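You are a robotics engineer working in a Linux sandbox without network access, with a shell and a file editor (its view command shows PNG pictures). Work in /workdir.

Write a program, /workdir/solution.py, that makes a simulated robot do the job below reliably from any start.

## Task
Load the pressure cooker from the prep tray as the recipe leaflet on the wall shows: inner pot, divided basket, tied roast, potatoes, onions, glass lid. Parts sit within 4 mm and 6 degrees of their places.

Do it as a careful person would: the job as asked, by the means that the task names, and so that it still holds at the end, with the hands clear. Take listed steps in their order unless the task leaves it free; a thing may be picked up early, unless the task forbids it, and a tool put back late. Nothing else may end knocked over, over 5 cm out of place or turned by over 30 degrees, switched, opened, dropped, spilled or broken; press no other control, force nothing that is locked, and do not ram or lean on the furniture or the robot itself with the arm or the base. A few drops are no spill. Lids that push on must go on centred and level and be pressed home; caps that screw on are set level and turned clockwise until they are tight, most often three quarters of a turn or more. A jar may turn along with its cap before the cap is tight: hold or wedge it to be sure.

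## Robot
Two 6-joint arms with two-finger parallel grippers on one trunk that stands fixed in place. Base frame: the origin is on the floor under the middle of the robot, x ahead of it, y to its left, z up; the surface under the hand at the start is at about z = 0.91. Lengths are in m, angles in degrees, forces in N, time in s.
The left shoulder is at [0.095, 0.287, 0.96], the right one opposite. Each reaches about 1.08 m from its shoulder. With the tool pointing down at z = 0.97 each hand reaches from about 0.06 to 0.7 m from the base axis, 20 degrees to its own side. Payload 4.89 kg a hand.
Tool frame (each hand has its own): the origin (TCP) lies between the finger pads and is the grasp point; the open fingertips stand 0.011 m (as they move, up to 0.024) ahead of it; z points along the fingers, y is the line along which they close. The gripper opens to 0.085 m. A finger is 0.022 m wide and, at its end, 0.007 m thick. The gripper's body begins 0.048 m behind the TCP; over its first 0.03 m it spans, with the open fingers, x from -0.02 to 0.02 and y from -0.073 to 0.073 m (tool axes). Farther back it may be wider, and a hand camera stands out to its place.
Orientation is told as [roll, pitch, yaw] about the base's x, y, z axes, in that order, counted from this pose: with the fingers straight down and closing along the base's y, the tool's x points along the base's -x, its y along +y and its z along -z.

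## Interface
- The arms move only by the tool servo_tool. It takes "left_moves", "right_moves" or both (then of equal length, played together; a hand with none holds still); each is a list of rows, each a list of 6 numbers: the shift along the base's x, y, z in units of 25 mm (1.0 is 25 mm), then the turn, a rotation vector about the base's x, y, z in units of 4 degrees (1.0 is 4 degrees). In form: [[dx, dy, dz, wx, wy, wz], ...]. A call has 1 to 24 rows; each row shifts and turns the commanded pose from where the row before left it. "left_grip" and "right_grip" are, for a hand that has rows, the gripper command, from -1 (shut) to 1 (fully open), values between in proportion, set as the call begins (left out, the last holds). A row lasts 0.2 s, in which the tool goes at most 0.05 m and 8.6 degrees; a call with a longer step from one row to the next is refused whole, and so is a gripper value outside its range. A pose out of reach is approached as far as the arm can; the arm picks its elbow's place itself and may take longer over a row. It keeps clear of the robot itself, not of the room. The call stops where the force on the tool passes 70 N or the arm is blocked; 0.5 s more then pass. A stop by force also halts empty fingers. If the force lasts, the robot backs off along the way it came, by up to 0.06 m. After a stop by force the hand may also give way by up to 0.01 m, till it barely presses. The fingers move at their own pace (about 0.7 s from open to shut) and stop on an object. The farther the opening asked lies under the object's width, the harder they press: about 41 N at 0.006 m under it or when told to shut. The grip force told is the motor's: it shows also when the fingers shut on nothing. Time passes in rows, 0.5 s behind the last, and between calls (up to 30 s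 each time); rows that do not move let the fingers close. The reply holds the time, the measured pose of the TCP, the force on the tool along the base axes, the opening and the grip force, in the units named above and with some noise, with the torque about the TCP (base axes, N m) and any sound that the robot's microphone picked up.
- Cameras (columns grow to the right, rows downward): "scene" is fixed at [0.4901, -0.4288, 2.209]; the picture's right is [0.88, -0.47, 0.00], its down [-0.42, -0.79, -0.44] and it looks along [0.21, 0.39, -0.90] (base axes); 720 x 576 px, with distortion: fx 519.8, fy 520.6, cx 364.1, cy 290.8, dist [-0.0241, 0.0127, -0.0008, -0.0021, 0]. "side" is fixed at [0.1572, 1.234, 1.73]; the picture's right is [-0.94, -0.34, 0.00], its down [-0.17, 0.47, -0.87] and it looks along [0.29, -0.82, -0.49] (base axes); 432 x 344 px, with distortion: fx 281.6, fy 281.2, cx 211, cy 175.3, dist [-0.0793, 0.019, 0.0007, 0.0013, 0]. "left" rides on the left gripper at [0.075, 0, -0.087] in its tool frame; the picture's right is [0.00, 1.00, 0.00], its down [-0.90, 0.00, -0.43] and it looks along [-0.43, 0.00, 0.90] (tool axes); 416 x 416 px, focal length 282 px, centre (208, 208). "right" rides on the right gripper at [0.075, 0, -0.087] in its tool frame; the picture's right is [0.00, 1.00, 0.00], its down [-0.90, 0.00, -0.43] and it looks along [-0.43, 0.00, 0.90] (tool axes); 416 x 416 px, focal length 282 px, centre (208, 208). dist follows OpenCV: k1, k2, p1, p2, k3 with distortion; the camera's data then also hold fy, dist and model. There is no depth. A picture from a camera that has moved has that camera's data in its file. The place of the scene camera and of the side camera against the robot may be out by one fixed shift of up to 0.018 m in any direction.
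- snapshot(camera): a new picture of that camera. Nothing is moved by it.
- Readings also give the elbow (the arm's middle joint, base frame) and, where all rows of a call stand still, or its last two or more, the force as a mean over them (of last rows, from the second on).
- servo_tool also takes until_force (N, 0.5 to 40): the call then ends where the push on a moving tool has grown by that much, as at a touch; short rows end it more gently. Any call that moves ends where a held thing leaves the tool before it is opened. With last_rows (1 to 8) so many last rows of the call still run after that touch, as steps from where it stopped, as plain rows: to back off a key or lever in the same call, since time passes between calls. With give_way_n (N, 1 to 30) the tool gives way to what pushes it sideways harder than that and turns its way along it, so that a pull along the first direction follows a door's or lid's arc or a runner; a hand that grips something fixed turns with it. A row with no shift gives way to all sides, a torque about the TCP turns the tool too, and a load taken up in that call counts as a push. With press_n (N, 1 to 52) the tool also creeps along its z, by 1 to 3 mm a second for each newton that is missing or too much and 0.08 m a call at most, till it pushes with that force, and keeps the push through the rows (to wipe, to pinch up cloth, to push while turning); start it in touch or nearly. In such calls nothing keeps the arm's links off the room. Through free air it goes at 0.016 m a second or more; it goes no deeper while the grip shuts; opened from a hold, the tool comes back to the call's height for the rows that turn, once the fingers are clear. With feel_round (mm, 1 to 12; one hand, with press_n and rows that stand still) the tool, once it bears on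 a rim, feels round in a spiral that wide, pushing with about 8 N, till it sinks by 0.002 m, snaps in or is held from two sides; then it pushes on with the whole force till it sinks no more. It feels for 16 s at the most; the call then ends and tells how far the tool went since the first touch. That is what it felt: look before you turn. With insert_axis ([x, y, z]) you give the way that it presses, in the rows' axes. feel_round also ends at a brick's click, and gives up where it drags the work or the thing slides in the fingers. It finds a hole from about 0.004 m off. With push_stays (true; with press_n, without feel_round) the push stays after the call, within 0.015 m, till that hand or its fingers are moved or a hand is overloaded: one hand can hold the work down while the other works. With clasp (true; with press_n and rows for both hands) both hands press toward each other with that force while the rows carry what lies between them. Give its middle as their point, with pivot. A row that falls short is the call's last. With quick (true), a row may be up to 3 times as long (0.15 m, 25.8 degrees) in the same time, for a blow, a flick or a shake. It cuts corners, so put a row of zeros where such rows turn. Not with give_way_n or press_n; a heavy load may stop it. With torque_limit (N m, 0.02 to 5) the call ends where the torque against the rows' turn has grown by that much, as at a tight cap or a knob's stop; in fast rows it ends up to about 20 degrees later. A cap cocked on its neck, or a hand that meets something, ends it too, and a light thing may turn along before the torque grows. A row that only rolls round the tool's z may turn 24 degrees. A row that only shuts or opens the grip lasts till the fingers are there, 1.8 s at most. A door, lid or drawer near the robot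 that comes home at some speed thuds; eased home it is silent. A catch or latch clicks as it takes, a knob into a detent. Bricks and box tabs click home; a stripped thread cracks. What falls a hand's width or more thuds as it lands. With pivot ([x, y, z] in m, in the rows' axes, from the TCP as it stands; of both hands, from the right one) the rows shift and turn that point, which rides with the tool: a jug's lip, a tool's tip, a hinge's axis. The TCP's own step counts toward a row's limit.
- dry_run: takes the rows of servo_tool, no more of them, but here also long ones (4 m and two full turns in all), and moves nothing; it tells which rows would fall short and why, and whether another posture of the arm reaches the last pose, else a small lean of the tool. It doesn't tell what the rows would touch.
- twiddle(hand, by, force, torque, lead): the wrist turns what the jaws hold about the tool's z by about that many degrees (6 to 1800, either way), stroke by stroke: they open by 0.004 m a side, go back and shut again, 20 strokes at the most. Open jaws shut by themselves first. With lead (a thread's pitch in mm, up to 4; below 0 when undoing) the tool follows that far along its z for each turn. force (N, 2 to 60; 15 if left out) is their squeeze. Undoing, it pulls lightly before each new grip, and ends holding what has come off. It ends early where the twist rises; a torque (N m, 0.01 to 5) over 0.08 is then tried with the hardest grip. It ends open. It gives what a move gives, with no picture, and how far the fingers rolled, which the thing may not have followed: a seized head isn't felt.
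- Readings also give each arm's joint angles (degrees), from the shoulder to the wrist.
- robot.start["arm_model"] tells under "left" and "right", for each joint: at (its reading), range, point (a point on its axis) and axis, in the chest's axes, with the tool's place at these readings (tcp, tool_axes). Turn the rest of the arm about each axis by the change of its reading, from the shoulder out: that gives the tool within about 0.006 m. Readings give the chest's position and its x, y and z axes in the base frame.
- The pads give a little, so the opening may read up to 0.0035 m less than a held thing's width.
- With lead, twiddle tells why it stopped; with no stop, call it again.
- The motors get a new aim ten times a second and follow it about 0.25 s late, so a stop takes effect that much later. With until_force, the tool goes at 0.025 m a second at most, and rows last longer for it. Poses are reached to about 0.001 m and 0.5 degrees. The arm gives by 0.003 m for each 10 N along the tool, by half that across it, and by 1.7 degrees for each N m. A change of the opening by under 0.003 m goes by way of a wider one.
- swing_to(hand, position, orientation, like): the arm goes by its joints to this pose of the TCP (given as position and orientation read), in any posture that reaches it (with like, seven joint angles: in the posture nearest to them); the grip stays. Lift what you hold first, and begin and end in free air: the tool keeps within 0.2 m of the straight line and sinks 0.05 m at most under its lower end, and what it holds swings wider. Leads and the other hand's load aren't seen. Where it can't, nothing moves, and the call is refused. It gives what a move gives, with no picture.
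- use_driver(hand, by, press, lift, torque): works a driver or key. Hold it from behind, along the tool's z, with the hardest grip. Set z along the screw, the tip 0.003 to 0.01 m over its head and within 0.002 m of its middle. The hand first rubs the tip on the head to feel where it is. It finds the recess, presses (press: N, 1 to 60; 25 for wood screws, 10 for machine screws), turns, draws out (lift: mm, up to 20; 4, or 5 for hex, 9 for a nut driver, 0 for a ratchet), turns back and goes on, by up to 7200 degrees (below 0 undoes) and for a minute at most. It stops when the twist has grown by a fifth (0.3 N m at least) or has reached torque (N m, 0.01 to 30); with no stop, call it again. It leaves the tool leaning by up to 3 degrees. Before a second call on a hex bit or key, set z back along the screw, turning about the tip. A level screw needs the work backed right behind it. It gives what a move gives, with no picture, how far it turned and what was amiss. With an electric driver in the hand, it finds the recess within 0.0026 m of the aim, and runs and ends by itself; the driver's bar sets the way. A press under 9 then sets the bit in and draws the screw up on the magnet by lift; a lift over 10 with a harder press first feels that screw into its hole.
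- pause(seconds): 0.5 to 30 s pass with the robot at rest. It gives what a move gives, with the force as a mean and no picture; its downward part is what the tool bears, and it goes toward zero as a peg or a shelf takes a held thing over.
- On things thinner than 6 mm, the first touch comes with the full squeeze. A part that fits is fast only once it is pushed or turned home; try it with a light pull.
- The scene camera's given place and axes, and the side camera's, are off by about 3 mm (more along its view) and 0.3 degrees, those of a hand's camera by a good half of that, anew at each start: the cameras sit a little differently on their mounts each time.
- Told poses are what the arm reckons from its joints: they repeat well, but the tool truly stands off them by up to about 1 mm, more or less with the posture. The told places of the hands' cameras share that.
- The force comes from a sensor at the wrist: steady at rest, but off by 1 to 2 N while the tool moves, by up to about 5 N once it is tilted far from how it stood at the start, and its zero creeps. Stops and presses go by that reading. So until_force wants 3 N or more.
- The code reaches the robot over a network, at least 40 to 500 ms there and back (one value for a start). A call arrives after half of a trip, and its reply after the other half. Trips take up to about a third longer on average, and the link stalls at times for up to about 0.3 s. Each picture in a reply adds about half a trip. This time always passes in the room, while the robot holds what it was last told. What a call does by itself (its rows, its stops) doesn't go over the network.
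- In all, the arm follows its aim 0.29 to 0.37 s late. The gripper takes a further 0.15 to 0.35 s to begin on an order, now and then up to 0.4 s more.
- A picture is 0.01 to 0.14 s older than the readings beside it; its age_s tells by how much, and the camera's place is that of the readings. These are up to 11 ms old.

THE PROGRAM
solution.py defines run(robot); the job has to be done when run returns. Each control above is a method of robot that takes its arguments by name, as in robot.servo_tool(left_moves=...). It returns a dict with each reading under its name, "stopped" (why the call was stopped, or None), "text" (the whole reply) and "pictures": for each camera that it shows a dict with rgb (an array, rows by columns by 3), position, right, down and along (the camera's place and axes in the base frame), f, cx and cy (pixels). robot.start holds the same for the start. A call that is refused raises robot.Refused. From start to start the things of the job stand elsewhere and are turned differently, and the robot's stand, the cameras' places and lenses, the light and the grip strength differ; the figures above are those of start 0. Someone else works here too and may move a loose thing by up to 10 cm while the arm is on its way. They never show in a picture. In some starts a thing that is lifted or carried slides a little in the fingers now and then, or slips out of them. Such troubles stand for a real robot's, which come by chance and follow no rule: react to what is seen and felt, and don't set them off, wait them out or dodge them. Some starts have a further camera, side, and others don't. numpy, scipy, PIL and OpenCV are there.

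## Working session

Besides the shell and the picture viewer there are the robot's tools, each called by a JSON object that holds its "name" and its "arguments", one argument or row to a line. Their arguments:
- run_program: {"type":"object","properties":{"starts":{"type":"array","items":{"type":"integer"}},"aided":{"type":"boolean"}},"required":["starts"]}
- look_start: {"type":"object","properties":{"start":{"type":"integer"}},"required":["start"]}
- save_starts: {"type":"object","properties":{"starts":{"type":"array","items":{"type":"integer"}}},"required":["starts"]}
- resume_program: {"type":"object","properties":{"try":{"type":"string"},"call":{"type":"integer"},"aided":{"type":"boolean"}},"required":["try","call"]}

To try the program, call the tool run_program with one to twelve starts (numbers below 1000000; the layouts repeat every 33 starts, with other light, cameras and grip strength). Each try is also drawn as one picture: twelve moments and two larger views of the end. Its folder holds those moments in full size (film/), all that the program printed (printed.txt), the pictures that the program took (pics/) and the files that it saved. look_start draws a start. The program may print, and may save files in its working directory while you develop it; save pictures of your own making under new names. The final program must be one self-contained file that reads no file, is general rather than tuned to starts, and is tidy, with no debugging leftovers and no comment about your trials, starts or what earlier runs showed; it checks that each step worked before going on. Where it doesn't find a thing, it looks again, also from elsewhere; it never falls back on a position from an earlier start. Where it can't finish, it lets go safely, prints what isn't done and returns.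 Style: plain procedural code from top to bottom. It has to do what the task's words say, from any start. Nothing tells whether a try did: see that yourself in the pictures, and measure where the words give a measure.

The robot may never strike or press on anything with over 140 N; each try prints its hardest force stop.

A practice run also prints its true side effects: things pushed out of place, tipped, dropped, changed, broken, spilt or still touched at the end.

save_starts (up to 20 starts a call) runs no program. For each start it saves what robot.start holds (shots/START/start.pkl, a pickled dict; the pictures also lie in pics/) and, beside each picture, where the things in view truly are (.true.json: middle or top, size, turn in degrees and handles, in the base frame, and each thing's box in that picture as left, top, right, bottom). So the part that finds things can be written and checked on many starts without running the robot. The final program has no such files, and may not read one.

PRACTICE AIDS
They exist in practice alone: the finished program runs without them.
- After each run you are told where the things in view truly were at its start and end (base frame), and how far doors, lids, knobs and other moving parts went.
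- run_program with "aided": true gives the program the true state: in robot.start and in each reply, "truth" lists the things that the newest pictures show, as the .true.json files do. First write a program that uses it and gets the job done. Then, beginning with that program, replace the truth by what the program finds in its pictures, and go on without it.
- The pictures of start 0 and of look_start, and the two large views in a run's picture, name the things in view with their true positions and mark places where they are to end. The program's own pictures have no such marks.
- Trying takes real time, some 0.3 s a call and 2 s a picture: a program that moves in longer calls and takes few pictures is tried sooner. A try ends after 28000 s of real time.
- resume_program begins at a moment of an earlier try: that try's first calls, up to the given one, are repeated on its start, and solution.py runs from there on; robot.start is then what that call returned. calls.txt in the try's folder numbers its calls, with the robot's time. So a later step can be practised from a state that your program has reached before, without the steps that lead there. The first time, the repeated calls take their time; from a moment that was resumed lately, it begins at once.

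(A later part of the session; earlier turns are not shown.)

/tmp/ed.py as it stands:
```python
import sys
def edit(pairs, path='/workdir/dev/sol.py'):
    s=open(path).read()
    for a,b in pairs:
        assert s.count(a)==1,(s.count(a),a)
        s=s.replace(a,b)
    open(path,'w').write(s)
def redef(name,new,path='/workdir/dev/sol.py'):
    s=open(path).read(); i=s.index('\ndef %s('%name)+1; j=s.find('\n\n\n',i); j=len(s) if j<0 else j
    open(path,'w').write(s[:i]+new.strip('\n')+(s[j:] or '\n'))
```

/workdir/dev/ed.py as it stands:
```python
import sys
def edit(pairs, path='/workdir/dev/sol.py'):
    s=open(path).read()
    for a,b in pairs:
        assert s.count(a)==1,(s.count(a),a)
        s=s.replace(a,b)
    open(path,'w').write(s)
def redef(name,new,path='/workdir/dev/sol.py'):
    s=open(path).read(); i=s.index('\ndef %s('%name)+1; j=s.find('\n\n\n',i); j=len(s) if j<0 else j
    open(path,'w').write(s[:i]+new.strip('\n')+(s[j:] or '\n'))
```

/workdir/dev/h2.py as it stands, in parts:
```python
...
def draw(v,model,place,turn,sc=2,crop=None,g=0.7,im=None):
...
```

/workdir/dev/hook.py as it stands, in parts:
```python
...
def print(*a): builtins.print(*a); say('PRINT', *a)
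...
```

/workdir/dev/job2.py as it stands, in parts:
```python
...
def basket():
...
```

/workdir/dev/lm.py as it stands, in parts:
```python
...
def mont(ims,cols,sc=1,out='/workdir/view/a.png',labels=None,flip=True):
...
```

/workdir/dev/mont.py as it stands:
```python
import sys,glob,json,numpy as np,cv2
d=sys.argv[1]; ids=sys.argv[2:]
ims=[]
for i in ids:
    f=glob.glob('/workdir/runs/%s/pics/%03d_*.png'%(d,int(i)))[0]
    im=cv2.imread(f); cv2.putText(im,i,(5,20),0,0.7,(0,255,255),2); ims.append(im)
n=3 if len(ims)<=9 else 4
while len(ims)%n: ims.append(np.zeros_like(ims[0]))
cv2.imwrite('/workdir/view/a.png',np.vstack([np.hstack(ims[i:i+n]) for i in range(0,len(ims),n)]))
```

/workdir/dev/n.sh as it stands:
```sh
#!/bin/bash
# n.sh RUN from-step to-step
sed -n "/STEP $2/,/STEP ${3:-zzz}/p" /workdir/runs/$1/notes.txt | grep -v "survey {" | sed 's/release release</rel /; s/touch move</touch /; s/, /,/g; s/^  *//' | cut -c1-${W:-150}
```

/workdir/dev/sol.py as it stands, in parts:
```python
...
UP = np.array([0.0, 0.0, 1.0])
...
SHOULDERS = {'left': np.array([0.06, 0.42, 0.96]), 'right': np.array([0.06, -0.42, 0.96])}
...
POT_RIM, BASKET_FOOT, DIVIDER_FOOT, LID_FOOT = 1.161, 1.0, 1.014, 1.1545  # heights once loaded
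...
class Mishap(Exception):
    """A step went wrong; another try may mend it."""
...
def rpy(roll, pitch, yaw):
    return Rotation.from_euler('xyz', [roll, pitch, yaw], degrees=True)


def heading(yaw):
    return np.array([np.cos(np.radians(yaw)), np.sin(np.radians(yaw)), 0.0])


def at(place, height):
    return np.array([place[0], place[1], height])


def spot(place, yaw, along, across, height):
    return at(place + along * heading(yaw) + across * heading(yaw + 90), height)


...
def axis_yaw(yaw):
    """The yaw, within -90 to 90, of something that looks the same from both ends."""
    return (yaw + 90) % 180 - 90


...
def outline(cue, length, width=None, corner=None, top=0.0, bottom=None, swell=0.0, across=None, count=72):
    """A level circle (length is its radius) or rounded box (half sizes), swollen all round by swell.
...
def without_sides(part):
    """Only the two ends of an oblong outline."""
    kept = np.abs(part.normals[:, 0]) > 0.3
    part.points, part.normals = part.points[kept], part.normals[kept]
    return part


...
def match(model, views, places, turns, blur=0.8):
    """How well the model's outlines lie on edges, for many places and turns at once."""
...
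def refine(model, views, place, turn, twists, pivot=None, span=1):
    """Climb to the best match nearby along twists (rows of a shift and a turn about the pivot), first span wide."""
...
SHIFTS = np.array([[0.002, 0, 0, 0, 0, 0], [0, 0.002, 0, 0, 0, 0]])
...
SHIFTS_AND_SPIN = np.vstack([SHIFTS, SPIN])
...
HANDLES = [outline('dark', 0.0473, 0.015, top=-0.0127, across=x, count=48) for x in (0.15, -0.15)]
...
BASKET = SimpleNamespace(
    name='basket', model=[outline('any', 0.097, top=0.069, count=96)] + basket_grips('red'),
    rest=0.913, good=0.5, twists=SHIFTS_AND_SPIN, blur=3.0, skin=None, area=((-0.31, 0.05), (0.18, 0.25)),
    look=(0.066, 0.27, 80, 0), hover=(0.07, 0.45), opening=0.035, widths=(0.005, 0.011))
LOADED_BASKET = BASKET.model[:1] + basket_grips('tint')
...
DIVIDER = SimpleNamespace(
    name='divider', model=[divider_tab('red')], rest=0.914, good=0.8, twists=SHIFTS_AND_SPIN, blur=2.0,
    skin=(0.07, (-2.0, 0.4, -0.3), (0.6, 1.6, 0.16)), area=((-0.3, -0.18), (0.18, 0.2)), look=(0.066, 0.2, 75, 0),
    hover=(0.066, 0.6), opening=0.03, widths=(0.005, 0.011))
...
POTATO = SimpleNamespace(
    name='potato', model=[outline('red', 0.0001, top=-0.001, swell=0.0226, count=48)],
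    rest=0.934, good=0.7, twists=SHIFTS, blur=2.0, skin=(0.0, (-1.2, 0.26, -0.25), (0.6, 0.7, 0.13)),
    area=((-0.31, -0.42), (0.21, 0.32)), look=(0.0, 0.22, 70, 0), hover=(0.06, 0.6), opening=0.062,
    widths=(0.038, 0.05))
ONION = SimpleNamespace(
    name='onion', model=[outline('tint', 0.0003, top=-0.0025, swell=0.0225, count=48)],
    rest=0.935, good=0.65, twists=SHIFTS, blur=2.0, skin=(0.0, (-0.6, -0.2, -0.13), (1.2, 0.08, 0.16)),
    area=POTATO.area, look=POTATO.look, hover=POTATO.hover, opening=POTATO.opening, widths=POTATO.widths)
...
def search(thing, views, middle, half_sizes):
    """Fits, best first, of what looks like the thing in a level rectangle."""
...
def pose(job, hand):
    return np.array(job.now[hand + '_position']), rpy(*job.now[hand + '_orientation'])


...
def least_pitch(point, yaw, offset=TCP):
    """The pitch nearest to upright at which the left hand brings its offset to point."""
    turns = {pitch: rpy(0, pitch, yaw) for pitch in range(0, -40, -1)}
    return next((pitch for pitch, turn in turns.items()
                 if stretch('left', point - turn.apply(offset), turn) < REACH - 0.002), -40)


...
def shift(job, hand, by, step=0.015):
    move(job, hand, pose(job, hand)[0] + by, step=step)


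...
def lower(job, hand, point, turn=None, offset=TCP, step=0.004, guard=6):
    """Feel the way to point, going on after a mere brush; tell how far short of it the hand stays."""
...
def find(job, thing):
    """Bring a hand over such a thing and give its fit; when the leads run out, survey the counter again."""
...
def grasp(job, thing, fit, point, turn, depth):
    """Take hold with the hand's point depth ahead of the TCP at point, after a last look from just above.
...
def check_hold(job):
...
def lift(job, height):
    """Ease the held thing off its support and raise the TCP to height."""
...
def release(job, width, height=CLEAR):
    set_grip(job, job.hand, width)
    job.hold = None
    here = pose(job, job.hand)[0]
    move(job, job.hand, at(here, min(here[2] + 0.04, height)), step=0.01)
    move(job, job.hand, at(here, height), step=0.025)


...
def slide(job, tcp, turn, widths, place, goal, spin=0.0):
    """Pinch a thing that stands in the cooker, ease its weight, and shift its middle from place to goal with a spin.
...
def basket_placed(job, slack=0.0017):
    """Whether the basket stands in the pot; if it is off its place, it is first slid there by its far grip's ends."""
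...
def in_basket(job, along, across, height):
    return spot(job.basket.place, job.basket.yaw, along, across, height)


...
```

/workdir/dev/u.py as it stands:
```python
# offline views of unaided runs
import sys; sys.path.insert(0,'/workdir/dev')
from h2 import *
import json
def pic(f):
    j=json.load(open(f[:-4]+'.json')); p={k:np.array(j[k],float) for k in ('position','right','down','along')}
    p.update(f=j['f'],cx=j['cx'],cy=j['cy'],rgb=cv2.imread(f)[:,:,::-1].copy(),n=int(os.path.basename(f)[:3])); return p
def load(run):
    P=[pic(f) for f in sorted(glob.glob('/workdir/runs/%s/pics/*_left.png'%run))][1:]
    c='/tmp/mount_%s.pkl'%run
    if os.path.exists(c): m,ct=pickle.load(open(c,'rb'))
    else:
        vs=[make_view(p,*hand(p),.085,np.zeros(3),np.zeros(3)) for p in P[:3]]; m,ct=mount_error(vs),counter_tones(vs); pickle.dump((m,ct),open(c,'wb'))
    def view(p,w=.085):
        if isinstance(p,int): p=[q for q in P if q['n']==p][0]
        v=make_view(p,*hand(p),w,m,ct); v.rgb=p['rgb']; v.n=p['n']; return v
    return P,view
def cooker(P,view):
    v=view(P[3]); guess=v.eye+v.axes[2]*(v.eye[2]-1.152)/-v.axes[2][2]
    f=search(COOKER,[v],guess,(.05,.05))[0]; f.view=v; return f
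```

View /workdir/view/a.png

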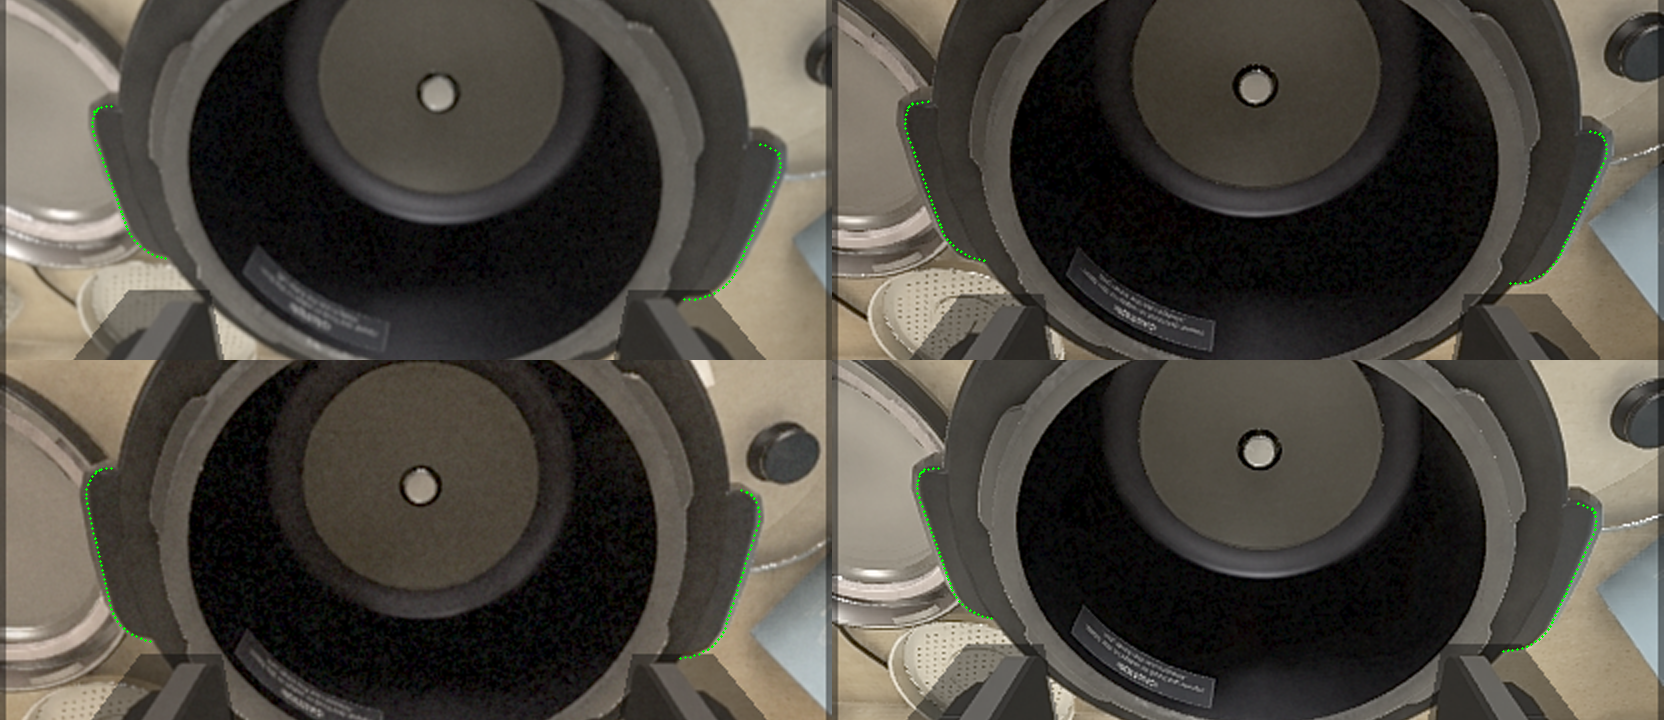

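```bash
cd /workdir && cat > /tmp/t.py <<'EOF'
import sys; sys.path.insert(0,'/workdir/dev')
from u import *
from scipy.optimize import minimize
R=[os.path.basename(d) for d in sorted(glob.glob('/workdir/runs/04[49]_*'))]
F=[cooker(*load(r)) for r in R]
def model(p,cut=0.157):
    L,W,C,top,bot,X=np.array(p)/1000
    M=[outline('dark',L,W,min(C,W),top,bot,across=x,count=96) for x in (X,-X)]
    for m in M:
        k=np.hypot(*m.points[:,:2].T)>cut; m.points,m.normals=m.points[k],m.normals[k]
    return M
def cost(p,b): 
    M=model(p); return -np.mean([match(M,[f.view],f.place,rpy(0,0,88),b)[0] for f in F])+max(0,p[4]-p[3]+8)
best=None
for p0 in ([52,20,12,-12,-28,156],[50,20,16,-12,-30,152],[55,20,10,-10,-30,156]):
    for b in (2.0,1.0):
        r=minimize(cost,p0,args=(b,),method='Nelder-Mead',options=dict(maxfev=250,initial_simplex=np.vstack([p0,np.array(p0)+np.eye(6)*2.0]))); p0=r.x
    print(r.x,r.fun)
    if best is None or r.fun<best.fun: best=r
yaws=np.arange(-45,45,0.25); turns=Rotation.from_rotvec(np.outer(yaws+90,UP),degrees=True)
M=model(best.x)
for b in (0.8,1.3): print(b,np.array([yaws[match(M,[f.view],np.tile(f.place,(len(yaws),1)),turns,b).argmax()] for f in F]).tolist())
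mont([draw(F[i].view,M,F[i].place,rpy(0,0,88),g=0.6)[200:560] for i in (18,9,13,11)],2,flip=False)
EOF
time python3 /tmp/t.py
```

```text
[ 48.5  17.8  20.9 -12.7 -24.9 147.1] -1.2489506759105218
[ 49.2  19.5  21.4 -12.6 -23.9 145.4] -1.2682654561861255
[ 47.1  15.2  15.2 -12.7 -28.9 149.6] -1.2146728998764187
0.8 [-2.0, -2.0, -2.0, -1.75, -1.75, -1.75, -2.0, -2.25, -2.0, -1.5, -2.0, -1.75, -2.0, -2.0, -1.75, -2.0, -2.0, -2.0, -2.0, -2.0, -2.0, -2.25, -2.0, -1.75]
1.3 [-2.0, -2.0, -2.0, -1.75, -1.75, -1.75, -2.0, -2.25, -2.0, -1.5, -2.0, -1.75, -2.0, -2.0, -1.75, -2.0, -2.0, -2.0, -2.25, -2.0, -2.0, -2.25, -2.25, -1.75]
real	0m24.153s
user	0m23.775s
sys	0m0.336s
```

View /workdir/view/a.png

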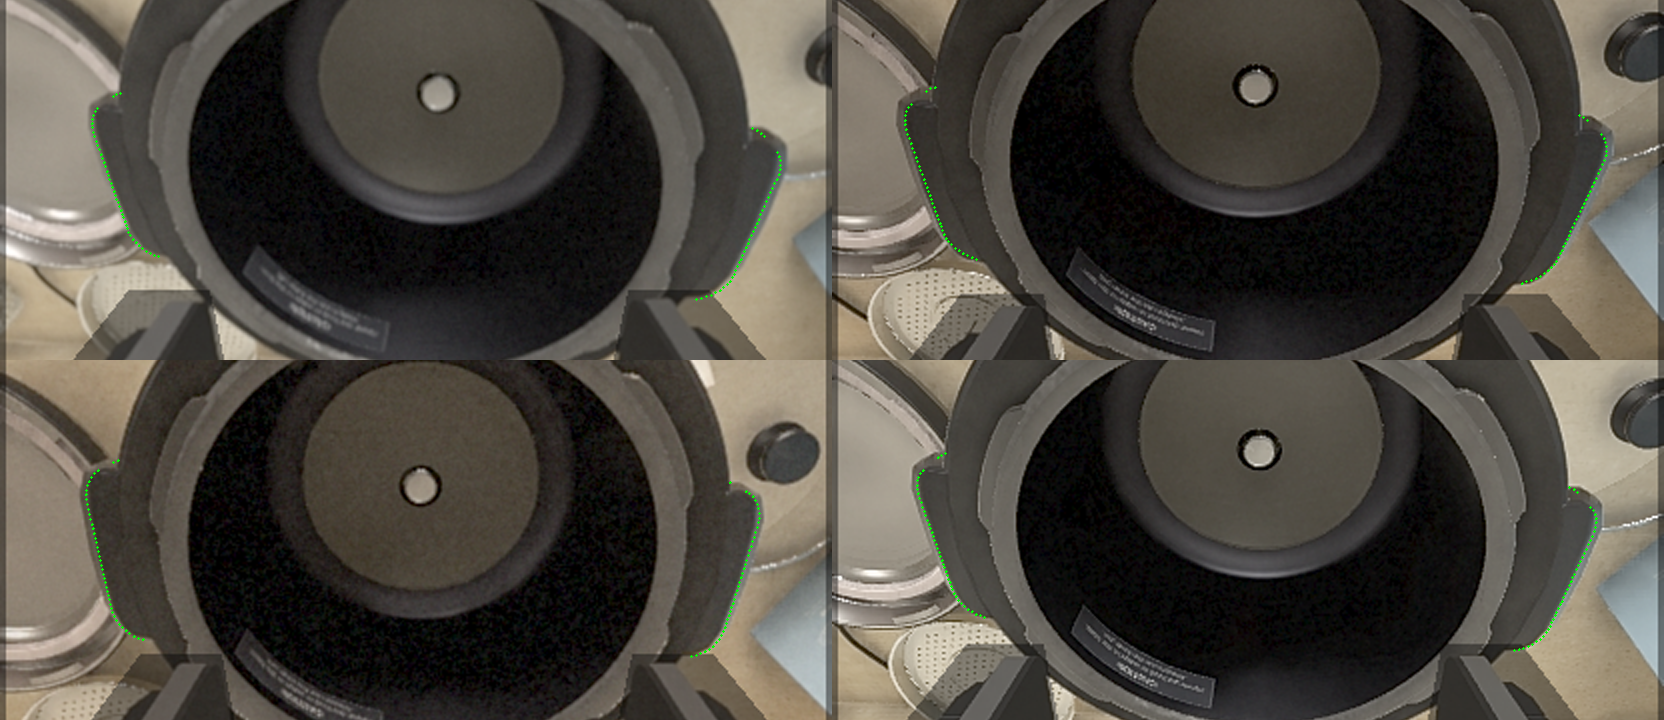

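```bash
cd /workdir && python3 - <<'EOF'
import numpy as np,glob,pickle,re
c,s=np.cos(np.radians(-2)),np.sin(np.radians(-2))
E={}
for l in open('dev/049.txt'):
    g=[list(map(float,p.split())) for p in l.split('|')]
    m=np.round((np.array(g[0][1:])+[157,-5.5]-[15,10])/50)*50+[15,10]
    for v in g[6:10]:
        d=np.array(v[:2])-m; p=np.array([c*d[0]+s*d[1],-s*d[0]+c*d[1]])
        if g[0][0] not in (687,685): E.setdefault(tuple(np.sign(p)),[]).append(p-np.sign(p)*[25,64])
for d in glob.glob('runs/04[26]_*'):
    L=pickle.load(open(d+'/log.pkl','rb'))
    ck=[x for e in L for x in e['truth'] if x['name']=='pressure cooker'][0]['centre']
    for x in L[-1]['truth']:
        if x['name'] in('red potato','white onion') and x['centre'][2]>1:
            dd=(np.array(x['centre'])-ck)*1000; p=np.array([c*dd[0]+s*dd[1],-s*dd[0]+c*dd[1]]); E.setdefault(tuple(np.sign(p)),[]).append(p-np.sign(p)*[25,64])
for k,v in E.items(): v=np.array(v); print(k,len(v),v.mean(0).round(2),v.std(0).round(2),np.hypot(*v.T).max().round(1))
V={}
for f in glob.glob('runs/04[26]_*/notes.txt'):
    for l in open(f):
        m=re.search(r' veg (\w+) score (\S+) err \[(.*?),(.*?),.*rel \[(.*?),(.*?)\]',l)
        if m and abs(float(m[3]))<6: V.setdefault((m[1],float(m[5])>0),[]).append([float(m[3]),float(m[4]),float(m[5]),float(m[6])])
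for k,v in V.items(): print(k,len(v),np.mean(v,0).round(2),np.std(v,0).round(2))
EOF
W=150 dev/n.sh 042_start120 'second potato' 'first onion'
```

```text
(np.float64(1.0), np.float64(-1.0)) 22 [ 0.53 -0.33] [0.68 1.16] 2.4
(np.float64(1.0), np.float64(1.0)) 22 [ 0.4  -0.76] [1.   1.09] 3.2
(np.float64(-1.0), np.float64(-1.0)) 22 [-1.36 -0.28] [0.99 1.32] 3.5
(np.float64(-1.0), np.float64(1.0)) 22 [-0.24 -0.21] [1.16 1.12] 2.4
#256 STEP second potato t588
#262 close right potato score 0.91 err [-1.5,-0.3,3.0] TRUE [-346.0,-536.0,931.0] y-68 t150
yaw 0
#265 grasp<fetch<put_vegetable potato score 0.87 last 0.83 err [-1.5,-0.2,3.0] TRUE [-346.0,-536.0,931.0] y-68 t150
#268 shut t612 p[-347.1,-536.0,949.8] o[0.4,0.2,0.2] F[0.3,0.3,-0.4] w0.0445 g42 
#273 touch lower<fetch t625 p[-300.7,-269.2,953.7] o[0.3,0.0,0.1] F[-0.5,0.5,-0.2] w0.0445 g40 
#274 touch lower<fetch t626 p[-300.8,-269.5,953.7] o[0.3,0.0,0.1] F[0.0,0.4,0.3] w0.0445 g42 
#274 rel fetch<put_vegetable t626 p[-300.8,-269.5,953.7] o[0.3,0.0,0.1] F[0.0,0.4,0.3] w0.0445 g42 
#284 close left potato score 0.98 err [-0.0,-0.8,-1.0] TRUE [-300.0,-269.0,935.0] y-68 t150
yaw 0
#287 grasp<put_vegetable potato score 0.97 last 1.03 err [1.0,-0.8,-1.0] TRUE [-300.0,-269.0,935.0] y-68 t150
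#290 shut t661 p[-298.9,-270.7,952.8] o[0.0,-13.1,0.2] F[-0.9,-0.3,-0.2] w0.0439 g41 
#296 rel put_vegetable t680 p[-29.6,-64.2,1068.0] o[-0.1,-12.9,-117.1] F[0.0,0.2,0.3] w0.0439 g42 
#305 see_basket<see_vegetables<vegetable_placed basket score 1.00 err [-0.3,-1.3,0.0] yaw -1.1 TRUE [0.0,-2.0,1065.0] y-93 t0
#305 veg potato score 1.20 rel [-23.5,-62.0] err [0.9,-0.4,0.0] TRUE [-29.0,-63.0,1035.0] y173 t150
#305 veg potato score 1.06 rel [25.4,-62.4] err [0.6,-0.4,0.0] TRUE [20.0,-67.0,1035.0] y-169 t0
#314 rel slide<vegetable_placed t719 p[-30.2,-65.6,1067.4] o[0.0,-12.7,-117.2] F[0.4,0.7,7.4] w0.0392 g35 
#323 see_basket<see_vegetables<vegetable_placed basket score 1.01 err [-0.3,-0.9,0.0] yaw -0.3 TRUE [0.0,-2.0,1065.0] y-93 t0
#323 veg potato score 1.25 rel [-26.1,-64.1] err [1.0,-1.3,0.0] TRUE [-31.0,-64.0,1035.0] y171 t150
#323 veg potato score 1.05 rel [25.2,-63.2] err [0.2,-0.4,0.0] TRUE [21.0,-67.0,1035.0] y-169 t0
#323 STEP first onion t739
```

```bash
cd /workdir && cat > /tmp/t.py <<'EOF'
import sys; sys.path.insert(0,'/workdir/dev')
from u import *
ims=[]
P,view=load('049_start676')
for a,b in ((100,104),(110,113),(119,123),(129,132)):
    v=view(a); g=v.eye+v.axes[2]*(v.eye[2]-.979)/-v.axes[2][2]
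    f=search(BASKET,[v],at(g,BASKET.rest),(.05,.05))[0]; w=view(b,.035)
    l=refine(BASKET.model,[v,w],f.place,f.turn,BASKET.twists)
    print(a,f.place*1000,f.yaw,round(f.score,2),l.place*1000,l.yaw,[round(float(match([m],[w],l.place,l.turn)[0]),2) for m in BASKET.model],match(BASKET.model,[w],l.place,l.turn)[0]/f.score)
    if a==100: ims+=[draw(v,BASKET.model,l.place,l.turn),draw(w,BASKET.model,l.place,l.turn)]
mont(ims,2,flip=False)
for run in [os.path.basename(d) for d in sorted(glob.glob('/workdir/runs/04[49]_*'))]:
    P,view=load(run); out=[]
    for p,q in zip(P,P[1:]):
        if abs(p['position'][2]-1.245)<.006 and abs(q['position'][2]-1.2)<.012 and p['position'][0]<.56:
            v=view(p); g=v.eye+v.axes[2]*(v.eye[2]-.979)/-v.axes[2][2]
            f=search(BASKET,[v],at(g,BASKET.rest),(.05,.05))[0]; w=view(q,.035)
            l=refine(BASKET.model,[v,w],f.place,f.turn,BASKET.twists)
            out.append('%.2f/%.2f'%(match(BASKET.model,[w],l.place,l.turn)[0]/f.score,f.score))
    print(run[4:],out,end='; ')
EOF
time python3 /tmp/t.py; grep -h "grasp<put_basket" runs/0[34]*/notes.txt | awk '{print $5,$7, $7/$5}' | sort -k3 -n | head -20
```

```text
100 [449.5 141.2 913. ] -6.000000000000001 0.92 [449.8 141.  913. ] -6.400000000000002 [0.57, 0.0, 0.35] 0.5282243479258385
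110 [450. 141. 913.] -6.2600000000000025 0.93 [450.  140.6 913. ] -6.000000000000003 [0.54, 0.0, 0.58] 0.5808173519603498
119 [449.8 141.1 913. ] -5.860000000000001 0.93 [450.1 140.7 913. ] -10.860000000000001 [0.49, 0.0, 1.02] 0.728188641697451
129 [450. 141. 913.] -6.140000000000001 0.92 [450.  140.8 913. ] -5.880000000000001 [0.53, 0.0, 0.73] 0.648091905515309
start330 ['0.88/1.06', '0.88/1.04']; start332 ['0.95/0.91']; start333 ['1.07/0.92']; start335 ['0.82/0.98']; start336 ['0.87/0.77']; start337 ['1.07/0.94']; start339 ['0.85/0.87']; start341 ['1.02/0.95']; start343 ['1.00/0.94']; start353 ['0.78/0.94']; start354 ['1.12/0.94']; start360 ['0.90/1.01']; start670 ['1.07/0.91']; start675 ['0.82/0.96']; start676 ['0.53/0.92', '0.58/0.93', '0.73/0.93', '0.65/0.92']; start677 ['1.03/0.94']; start678 ['0.84/0.99']; start680 ['0.89/0.96']; start685 ['0.49/0.86']; start686 ['0.92/0.99']; start687 ['0.97/0.97']; start688 ['0.85/1.01']; start689 ['0.92/0.97']; start691 ['1.03/1.06']; 0.58 0.32 0.551724
0.80 0.47 0.5875
0.70 0.50 0.714286
0.85 0.61 0.717647
0.68 0.49 0.720588
0.69 0.50 0.724638
0.91 0.70 0.769231
0.69 0.58 0.84058
0.90 0.77 0.855556
0.74 0.64 0.864865
0.69 0.60 0.869565
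0.91 0.80 0.879121
0.98 0.87 0.887755
0.92 0.82 0.891304
0.93 0.83 0.892473
0.93 0.83 0.892473
0.93 0.83 0.892473
0.76 0.68 0.894737
0.98 0.88 0.897959
0.91 0.82 0.901099
real	0m27.734s
user	0m27.738s
sys	0m0.430s
```

View /workdir/view/a.png

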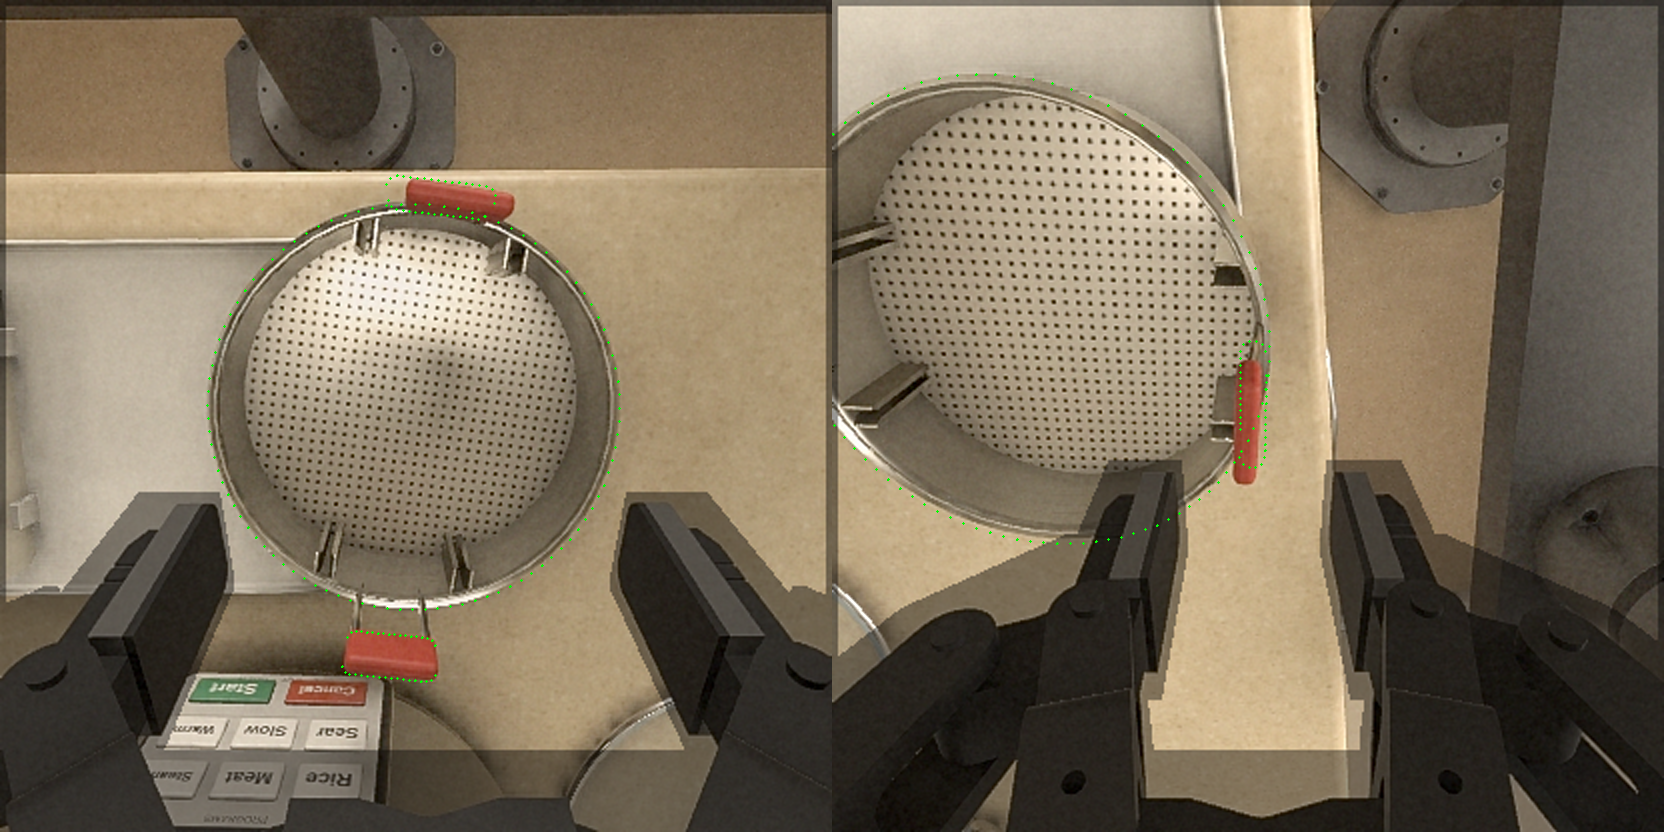

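```bash
cd /workdir && cat > /tmp/t.py <<'EOF'
import sys; sys.path.insert(0,'/workdir/dev')
from u import *
rng=np.random.default_rng(0); S={}
for run in [os.path.basename(d) for d in sorted(glob.glob('/workdir/runs/049_*'))]:
    P,view=load(run)
    for p,q in zip(P,P[1:]):
        if abs(p['position'][2]-1.245)<.006 and abs(q['position'][2]-1.2)<.012 and p['position'][0]<.56:
            v=view(p); g=v.eye+v.axes[2]*(v.eye[2]-.979)/-v.axes[2][2]
            f=search(BASKET,[v],at(g,BASKET.rest),(.05,.05))[0]; w=view(q,.035); e=w.eye.copy()
            for d in (.01,.02,.04,.08):
                for k in range(6):
                    w.eye=e+d*heading(rng.uniform(0,360))
                    l=refine(BASKET.model,[v,w],f.place,f.turn,BASKET.twists)
                    S.setdefault(d,[]).append(match(BASKET.model,[w],l.place,l.turn)[0]/f.score)
            break
for d,v in S.items(): print(d,np.percentile(v,[50,75,90,97,100]).round(2).tolist())
P,view=load('049_start691')
print([(p['n'],p['position'].round(2).tolist()) for p in P if p['position'][2]<1.05 or abs(p['position'][2]-1.245)<.005])
EOF
time python3 /tmp/t.py
```

```text
0.01 [0.14, 0.22, 0.32, 0.54, 0.71]
0.02 [0.09, 0.12, 0.15, 0.26, 0.47]
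0.04 [0.05, 0.06, 0.08, 0.11, 0.13]
0.08 [0.01, 0.04, 0.06, 0.08, 0.09]
[(32, [0.33, 0.59, 1.24]), (84, [0.41, 0.36, 1.25]), (183, [0.39, 0.03, 1.04]), (190, [0.69, 0.31, 1.25]), (212, [0.39, 0.03, 1.04]), (219, [0.69, 0.31, 1.25]), (240, [0.39, 0.04, 1.04]), (247, [0.69, 0.31, 1.25]), (269, [0.39, 0.04, 1.04]), (275, [0.69, 0.31, 1.25])]
real	0m14.751s
user	0m14.783s
sys	0m0.280s
```

```bash
cd /workdir && python3 dev/mont.py 049_start691 183 212 240 269 190 219 247 275 190 219 247 275 && python3 - <<'EOF'
import cv2
a=cv2.imread('/workdir/view/a.png'); cv2.imwrite('/workdir/view/a.png',a[:832])
EOF
grep -h "ROLL" runs/04[26]*/notes.txt
```

```text
   ROLL 0.25 ncc 0.92 along [1.4,2.7]
   ROLL -0.25 ncc 0.89 along [4.4,3.0]
   ROLL -0.5 ncc 0.92 along [1.9,3.3]
   ROLL -0.25 ncc 0.90 along [1.7,1.4]
   ROLL 4.0 ncc 0.93 along [0.7,2.7]
   ROLL -0.75 ncc 0.93 along [2.0,2.8]
   ROLL 1.75 ncc 0.89 along [4.1,1.7]
   ROLL -0.5 ncc 0.92 along [0.5,2.6]
   ROLL -4.5 ncc 0.89 along [5.3,4.7]
   ROLL -0.75 ncc 0.96 along [1.8,0.9]
   ROLL -0.5 ncc 0.90 along [1.0,1.0]
   ROLL 0.5 ncc 0.81 along [4.5,0.5]
   ROLL -1.25 ncc 0.94 along [1.5,1.5]
   ROLL 0.5 ncc 0.93 along [1.5,1.8]
   ROLL -0.75 ncc 0.92 along [3.0,1.3]
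   ROLL 0.75 ncc 0.95 along [2.3,3.3]
```

View /workdir/view/a.png

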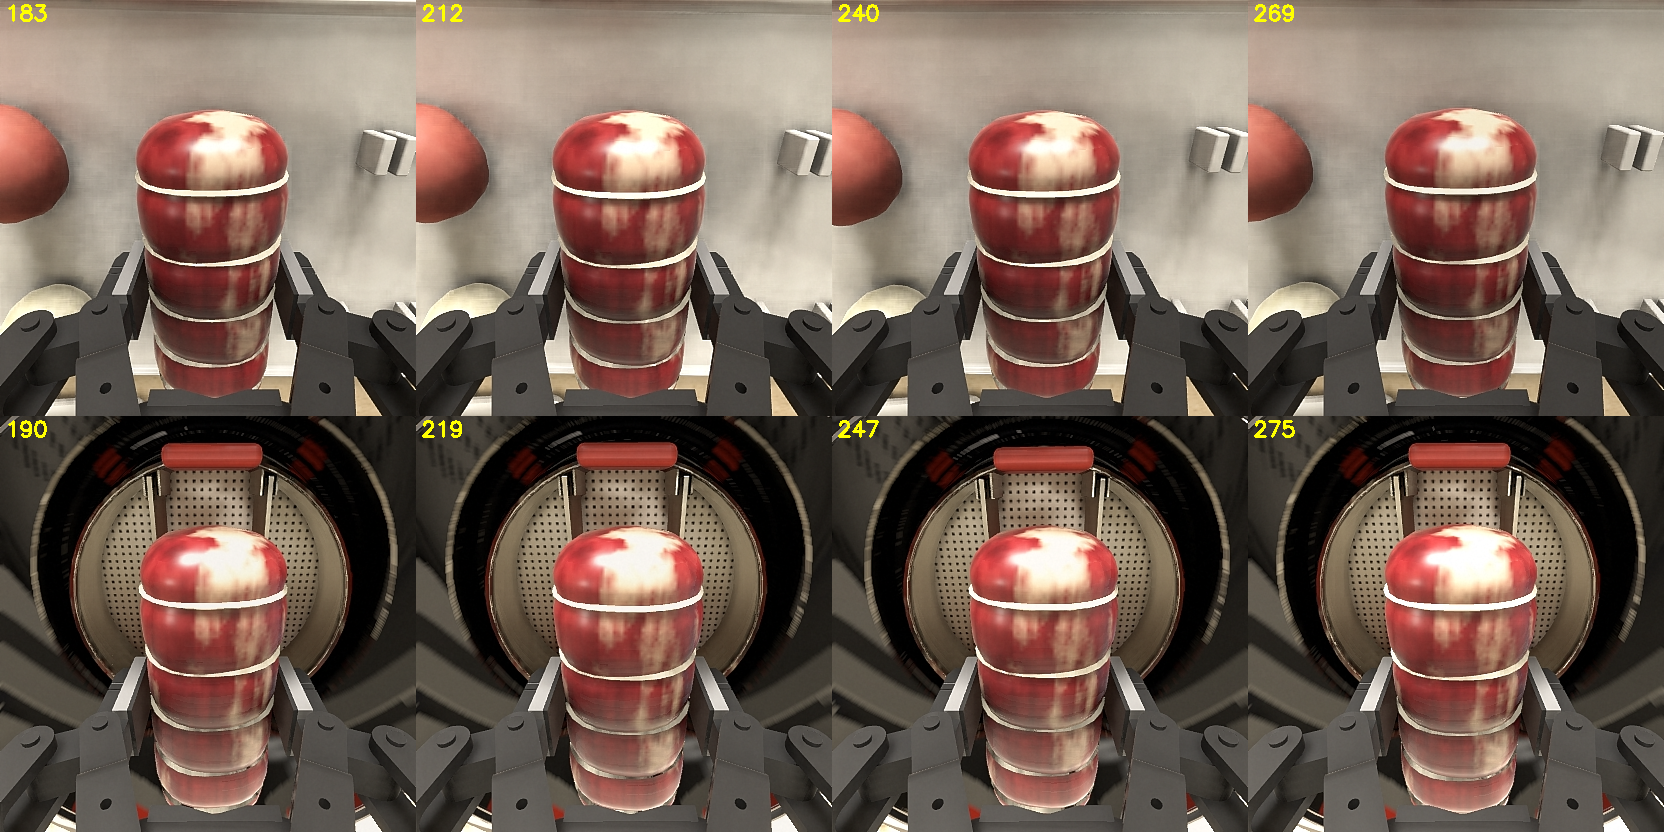

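```bash
cd /workdir && cat > /tmp/e.py <<'EOF'
import sys; sys.path.insert(0,'dev')
from ed import edit, redef
redef('without_sides','''
def facing(part, *yaws):
    """Only the stretches of an outline that face one of these ways."""
    kept = np.any([part.normals @ heading(yaw) > 0.3 for yaw in yaws], 0)
    part.points, part.normals = part.points[kept], part.normals[kept]
    return part
''')
edit([("""HANDLES = [outline('dark', 0.0473, 0.015, top=-0.0127, across=x, count=48) for x in (0.15, -0.15)]
""","""HANDLES = [facing(outline('dark', 0.0492, 0.0195, top=-0.0126, bottom=-0.024, across=x, count=96), yaw)
           for x, yaw in ((0.1454, 0), (-0.1454, 180))]
"""),
("""LOADED_ROAST = [without_sides(outline('tint', 0.0505, 0.0115, 0.004, 0.0075, -0.0075, 0.0163, count=200))]""",
 """LOADED_ROAST = [facing(outline('tint', 0.0505, 0.0115, 0.004, 0.0075, -0.0075, 0.0163, count=200), 0, 180)]"""),
("hover=(0.07, 0.45), opening=0.035","hover=(0.07, 0.3), opening=0.035"),
("    yaws = np.arange(-45, 45, 0.5)\n","    yaws = np.arange(-45, 45, 0.25)\n"),
("0.0255 * end, 0.0638 * side","0.025 * end, 0.0638 * side"),
("def vegetable_placed(job, thing, side, end):","def vegetable_placed(job, thing, side, end, slack=0.002):"),
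("if miss < 0.002 or not tries_left:","if miss < slack or not tries_left:"),
("""        basket_placed(job, 0.0014)
""","""        basket_placed(job, 0.0014)
        for thing, side in ((POTATO, -1), (ONION, 1)):
            vegetable_placed(job, thing, side, -1, 0.0025)
"""),
('''    """Centre the load while the pot is still open, then take the lid by its knob and seat it in the pot's mouth."""''',
 '''    """Centre the load and put right what has rolled, then take the lid by its knob and seat it in the pot's mouth."""'''),
])
redef('put_divider','''
def enter_guides(job, side):
    """Ease the held divider's ends into their guides, a little aside if one catches; give the place it is to go to."""
    force, torque, along = job.now['left_force'][2], job.now['left_torque'][1], -0.0008
    for across in (0.0344, 0.0329, 0.0314, 0.0359, 0.0374):
        for height in np.arange(1.084, 1.056, -0.003):
            move(job, 'left', in_basket(job, along, side * across, height), offset=job.hold.offset)
            push, lever = job.now['left_force'][2] - force, job.now['left_torque'][1] - torque
            if push > 4 or abs(lever) > 0.2:
                break
        else:
            return in_basket(job, along, side * 0.035, DIVIDER_FOOT)
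        along += 0.0007 * np.sign(lever)
        shift(job, 'left', 0.008 * UP)
    raise Mishap('the divider misses its guides')


def put_divider(job, side):
    """Take a divider by its tab and let it down into the basket's guides."""
    fit = find(job, DIVIDER)
    slot = in_basket(job, 0, side * 0.035, DIVIDER_FOOT)
    pitch = max(-9, least_pitch(at(slot, 1.155), 0))
    hold = grasp(job, DIVIDER, fit, fit.place + 0.082 * UP, rpy(0, pitch, axis_yaw(fit.yaw)), 0.001)
    lift(job, 1.29)
    move(job, 'left', at(slot, 1.2), rpy(0, pitch, job.basket.yaw), hold.offset, step=0.03)
    check_hold(job)
    move(job, 'left', at(slot, 1.1), offset=hold.offset, step=0.015)
    if lower(job, 'left', enter_guides(job, side) - 0.002 * UP, offset=hold.offset) > 0.03:
        raise Mishap('the divider sticks in its guides')
    shift(job, 'left', 0.001 * UP)
    release(job, 0.02)
''')
EOF
python3 /tmp/e.py; cat > /tmp/t.py <<'EOF'
import sys; sys.path.insert(0,'/workdir/dev')
from u import *
R=[os.path.basename(d) for d in sorted(glob.glob('/workdir/runs/04[49]_*'))]
yaws=np.arange(-45,45,0.25); turns=Rotation.from_rotvec(np.outer(yaws+90,UP),degrees=True)
for run in R:
    P,view=load(run); f=cooker(P,view); y=yaws[match(HANDLES,[f.view],np.tile(f.place,(len(yaws),1)),turns,1.3).argmax()]
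    out=[]; k=0
    for p,q in zip(P,P[1:]):
        if abs(p['position'][2]-1.148)<.012 and p['position'][0]<.55 and abs(q['position'][2]-1.252)<.012 and q['position'][0]>.6 and k<2:
            v=view(q); b=refine(LOADED_BASKET,[v],at(f.place,1.0),rpy(0,0,y),SHIFTS_AND_SPIN,span=4)
            slot=spot(b.place,b.yaw,0,(1,-1)[k]*.035,DIVIDER_FOOT); d=refine(DIVIDER.model,[v],slot,b.turn,SHIFTS); k+=1
            out.append('%d: %.2f %s'%(q['n'],d.score,(d.place-slot)[:2]*1000))
    print(run,y,out)
EOF
python3 /tmp/t.py
cat > dev/x9.py <<'EOF'


def run(robot):
    job = SimpleNamespace(robot=robot, now=robot.start, hand='left', hold=SimpleNamespace(offset=np.array([0, 0, -0.0829])))
    job.turns = {hand: rpy(*job.now[hand + '_orientation']) for hand in SHOULDERS}
    def see(tag):
        t = robot.snapshot(camera='left')['truth']; t = t if isinstance(t, list) else t['things']; r = job.now
        print(tag, r['left_position'], r['left_orientation'], r['left_force'], r['left_gripper_width'],
              [(x['centre'], x['yaw'], x['tilt']) for x in t if 'basket' in x['name'] and x['centre'][2] > 1])
    global move
    plain = move
    def move(*a, **k):
        out = plain(*a, **k); r = job.now
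        if job.verbose: print(' ', r['left_position'][1:], r['left_force'], r['left_torque'])
        return out
    tcp = pose(job, 'left')[0]; job.verbose = True
    job.basket = SimpleNamespace(place=spot(tcp, -0.7, 0.0008, -0.0344, 1.0), yaw=-0.7)
    print(job.now['left_force'], job.now['left_torque'])
    slot = enter_guides(job, 1); job.verbose = False
    see('entered')
    move(job, 'left', tcp, step=0.01)
    lower(job, 'left', at(tcp + [0.0005, 0.001, 0], 1.095)); shift(job, 'left', 0.001 * UP)
    see('perched'); here = pose(job, 'left')[0]
    release(job, 0.02); see('released')
    for k in range(2):
        slide(job, here + [-0.006, 0, 0], job.turns['left'], (0.03, 0), here, here + [-0.008, -0.002, 0]); see('slid')
EOF
cat dev/sol.py dev/x9.py > solution.py
```

```text
044_start330 -2.0 ['180: 1.42 [ 0.3 -0.3]', '209: 0.03 [-0.9 -2.7]']
044_start332 -2.0 ['172: 1.32 [-0.1 -0.3]', '197: 1.28 [0.7 0.3]']
044_start333 -2.0 ['145: 1.36 [-0.1 -0.6]', '172: 1.35 [ 0.  -0.6]']
044_start335 -1.75 ['157: 1.38 [ 0.4 -0.5]', '183: 1.34 [0.5 0.3]']
044_start336 -1.75 ['217: 1.24 [0.7 0.3]', '242: 1.23 [2.3 0.1]']
044_start337 -1.75 ['126: 1.32 [0.3 0.1]', '152: 1.27 [ 0.4 -0.3]']
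044_start339 -2.0 ['157: 1.22 [ 0.  -0.1]', '183: 1.17 [-0.3 -0.5]']
044_start341 -2.25 ['180: 1.40 [-0.3 -0.6]', '206: 1.32 [ 0.1 -0.1]']
044_start343 -2.0 ['172: 1.41 [ 0.5 -0.5]', '199: 1.37 [ 0.5 -0.5]']
044_start353 -1.5 ['192: 1.39 [-0.1  0.5]', '218: 1.38 [0.4 0.6]']
044_start354 -2.0 ['175: 1.39 [ 1.  -0.6]', '200: 1.40 [1.1 0. ]']
044_start360 -1.75 ['181: 1.35 [-0.3  0.3]', '201: 0.06 [-2.1 -0.7]']
049_start670 -2.0 ['180: 1.33 [ 0.5 -0.3]', '206: 1.32 [1.7 0.4]']
049_start675 -2.0 ['158: 0.73 [4.7 6. ]', '184: 1.31 [-0.5  0.3]']
049_start676 -1.75 ['214: 1.42 [ 0.7 -0.4]', '240: 1.42 [-0.4 -0.1]']
049_start677 -2.0 ['172: 1.43 [-0.3  0.4]', '198: 1.38 [-0.3  0.5]']
049_start678 -2.0 ['158: 1.27 [ 0.  -0.3]', '184: 1.25 [-0.2  0.7]']
049_start680 -2.0 ['174: 1.34 [0.2 0.5]', '201: 1.36 [0.7 0. ]']
049_start685 -2.25 ['200: 1.29 [ 0.4 -0.7]', '225: 1.25 [0.9 0.9]']
049_start686 -2.0 ['200: 1.38 [0.7 0.1]', '225: 1.40 [0.4 0.6]']
049_start687 -2.0 ['126: 1.42 [-1.   0.3]', '152: 1.34 [-0.1  0.4]']
049_start688 -2.25 ['181: 1.41 [ 0.7 -0.9]', '206: 1.40 [0.7 0.7]']
049_start689 -2.25 ['171: 1.37 [ 1.1 -0.7]', '196: 1.33 [ 1.  -0.6]']
049_start691 -1.75 ['142: 1.45 [-0.7 -0.1]', '169: 1.34 [0.  0.1]']
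```

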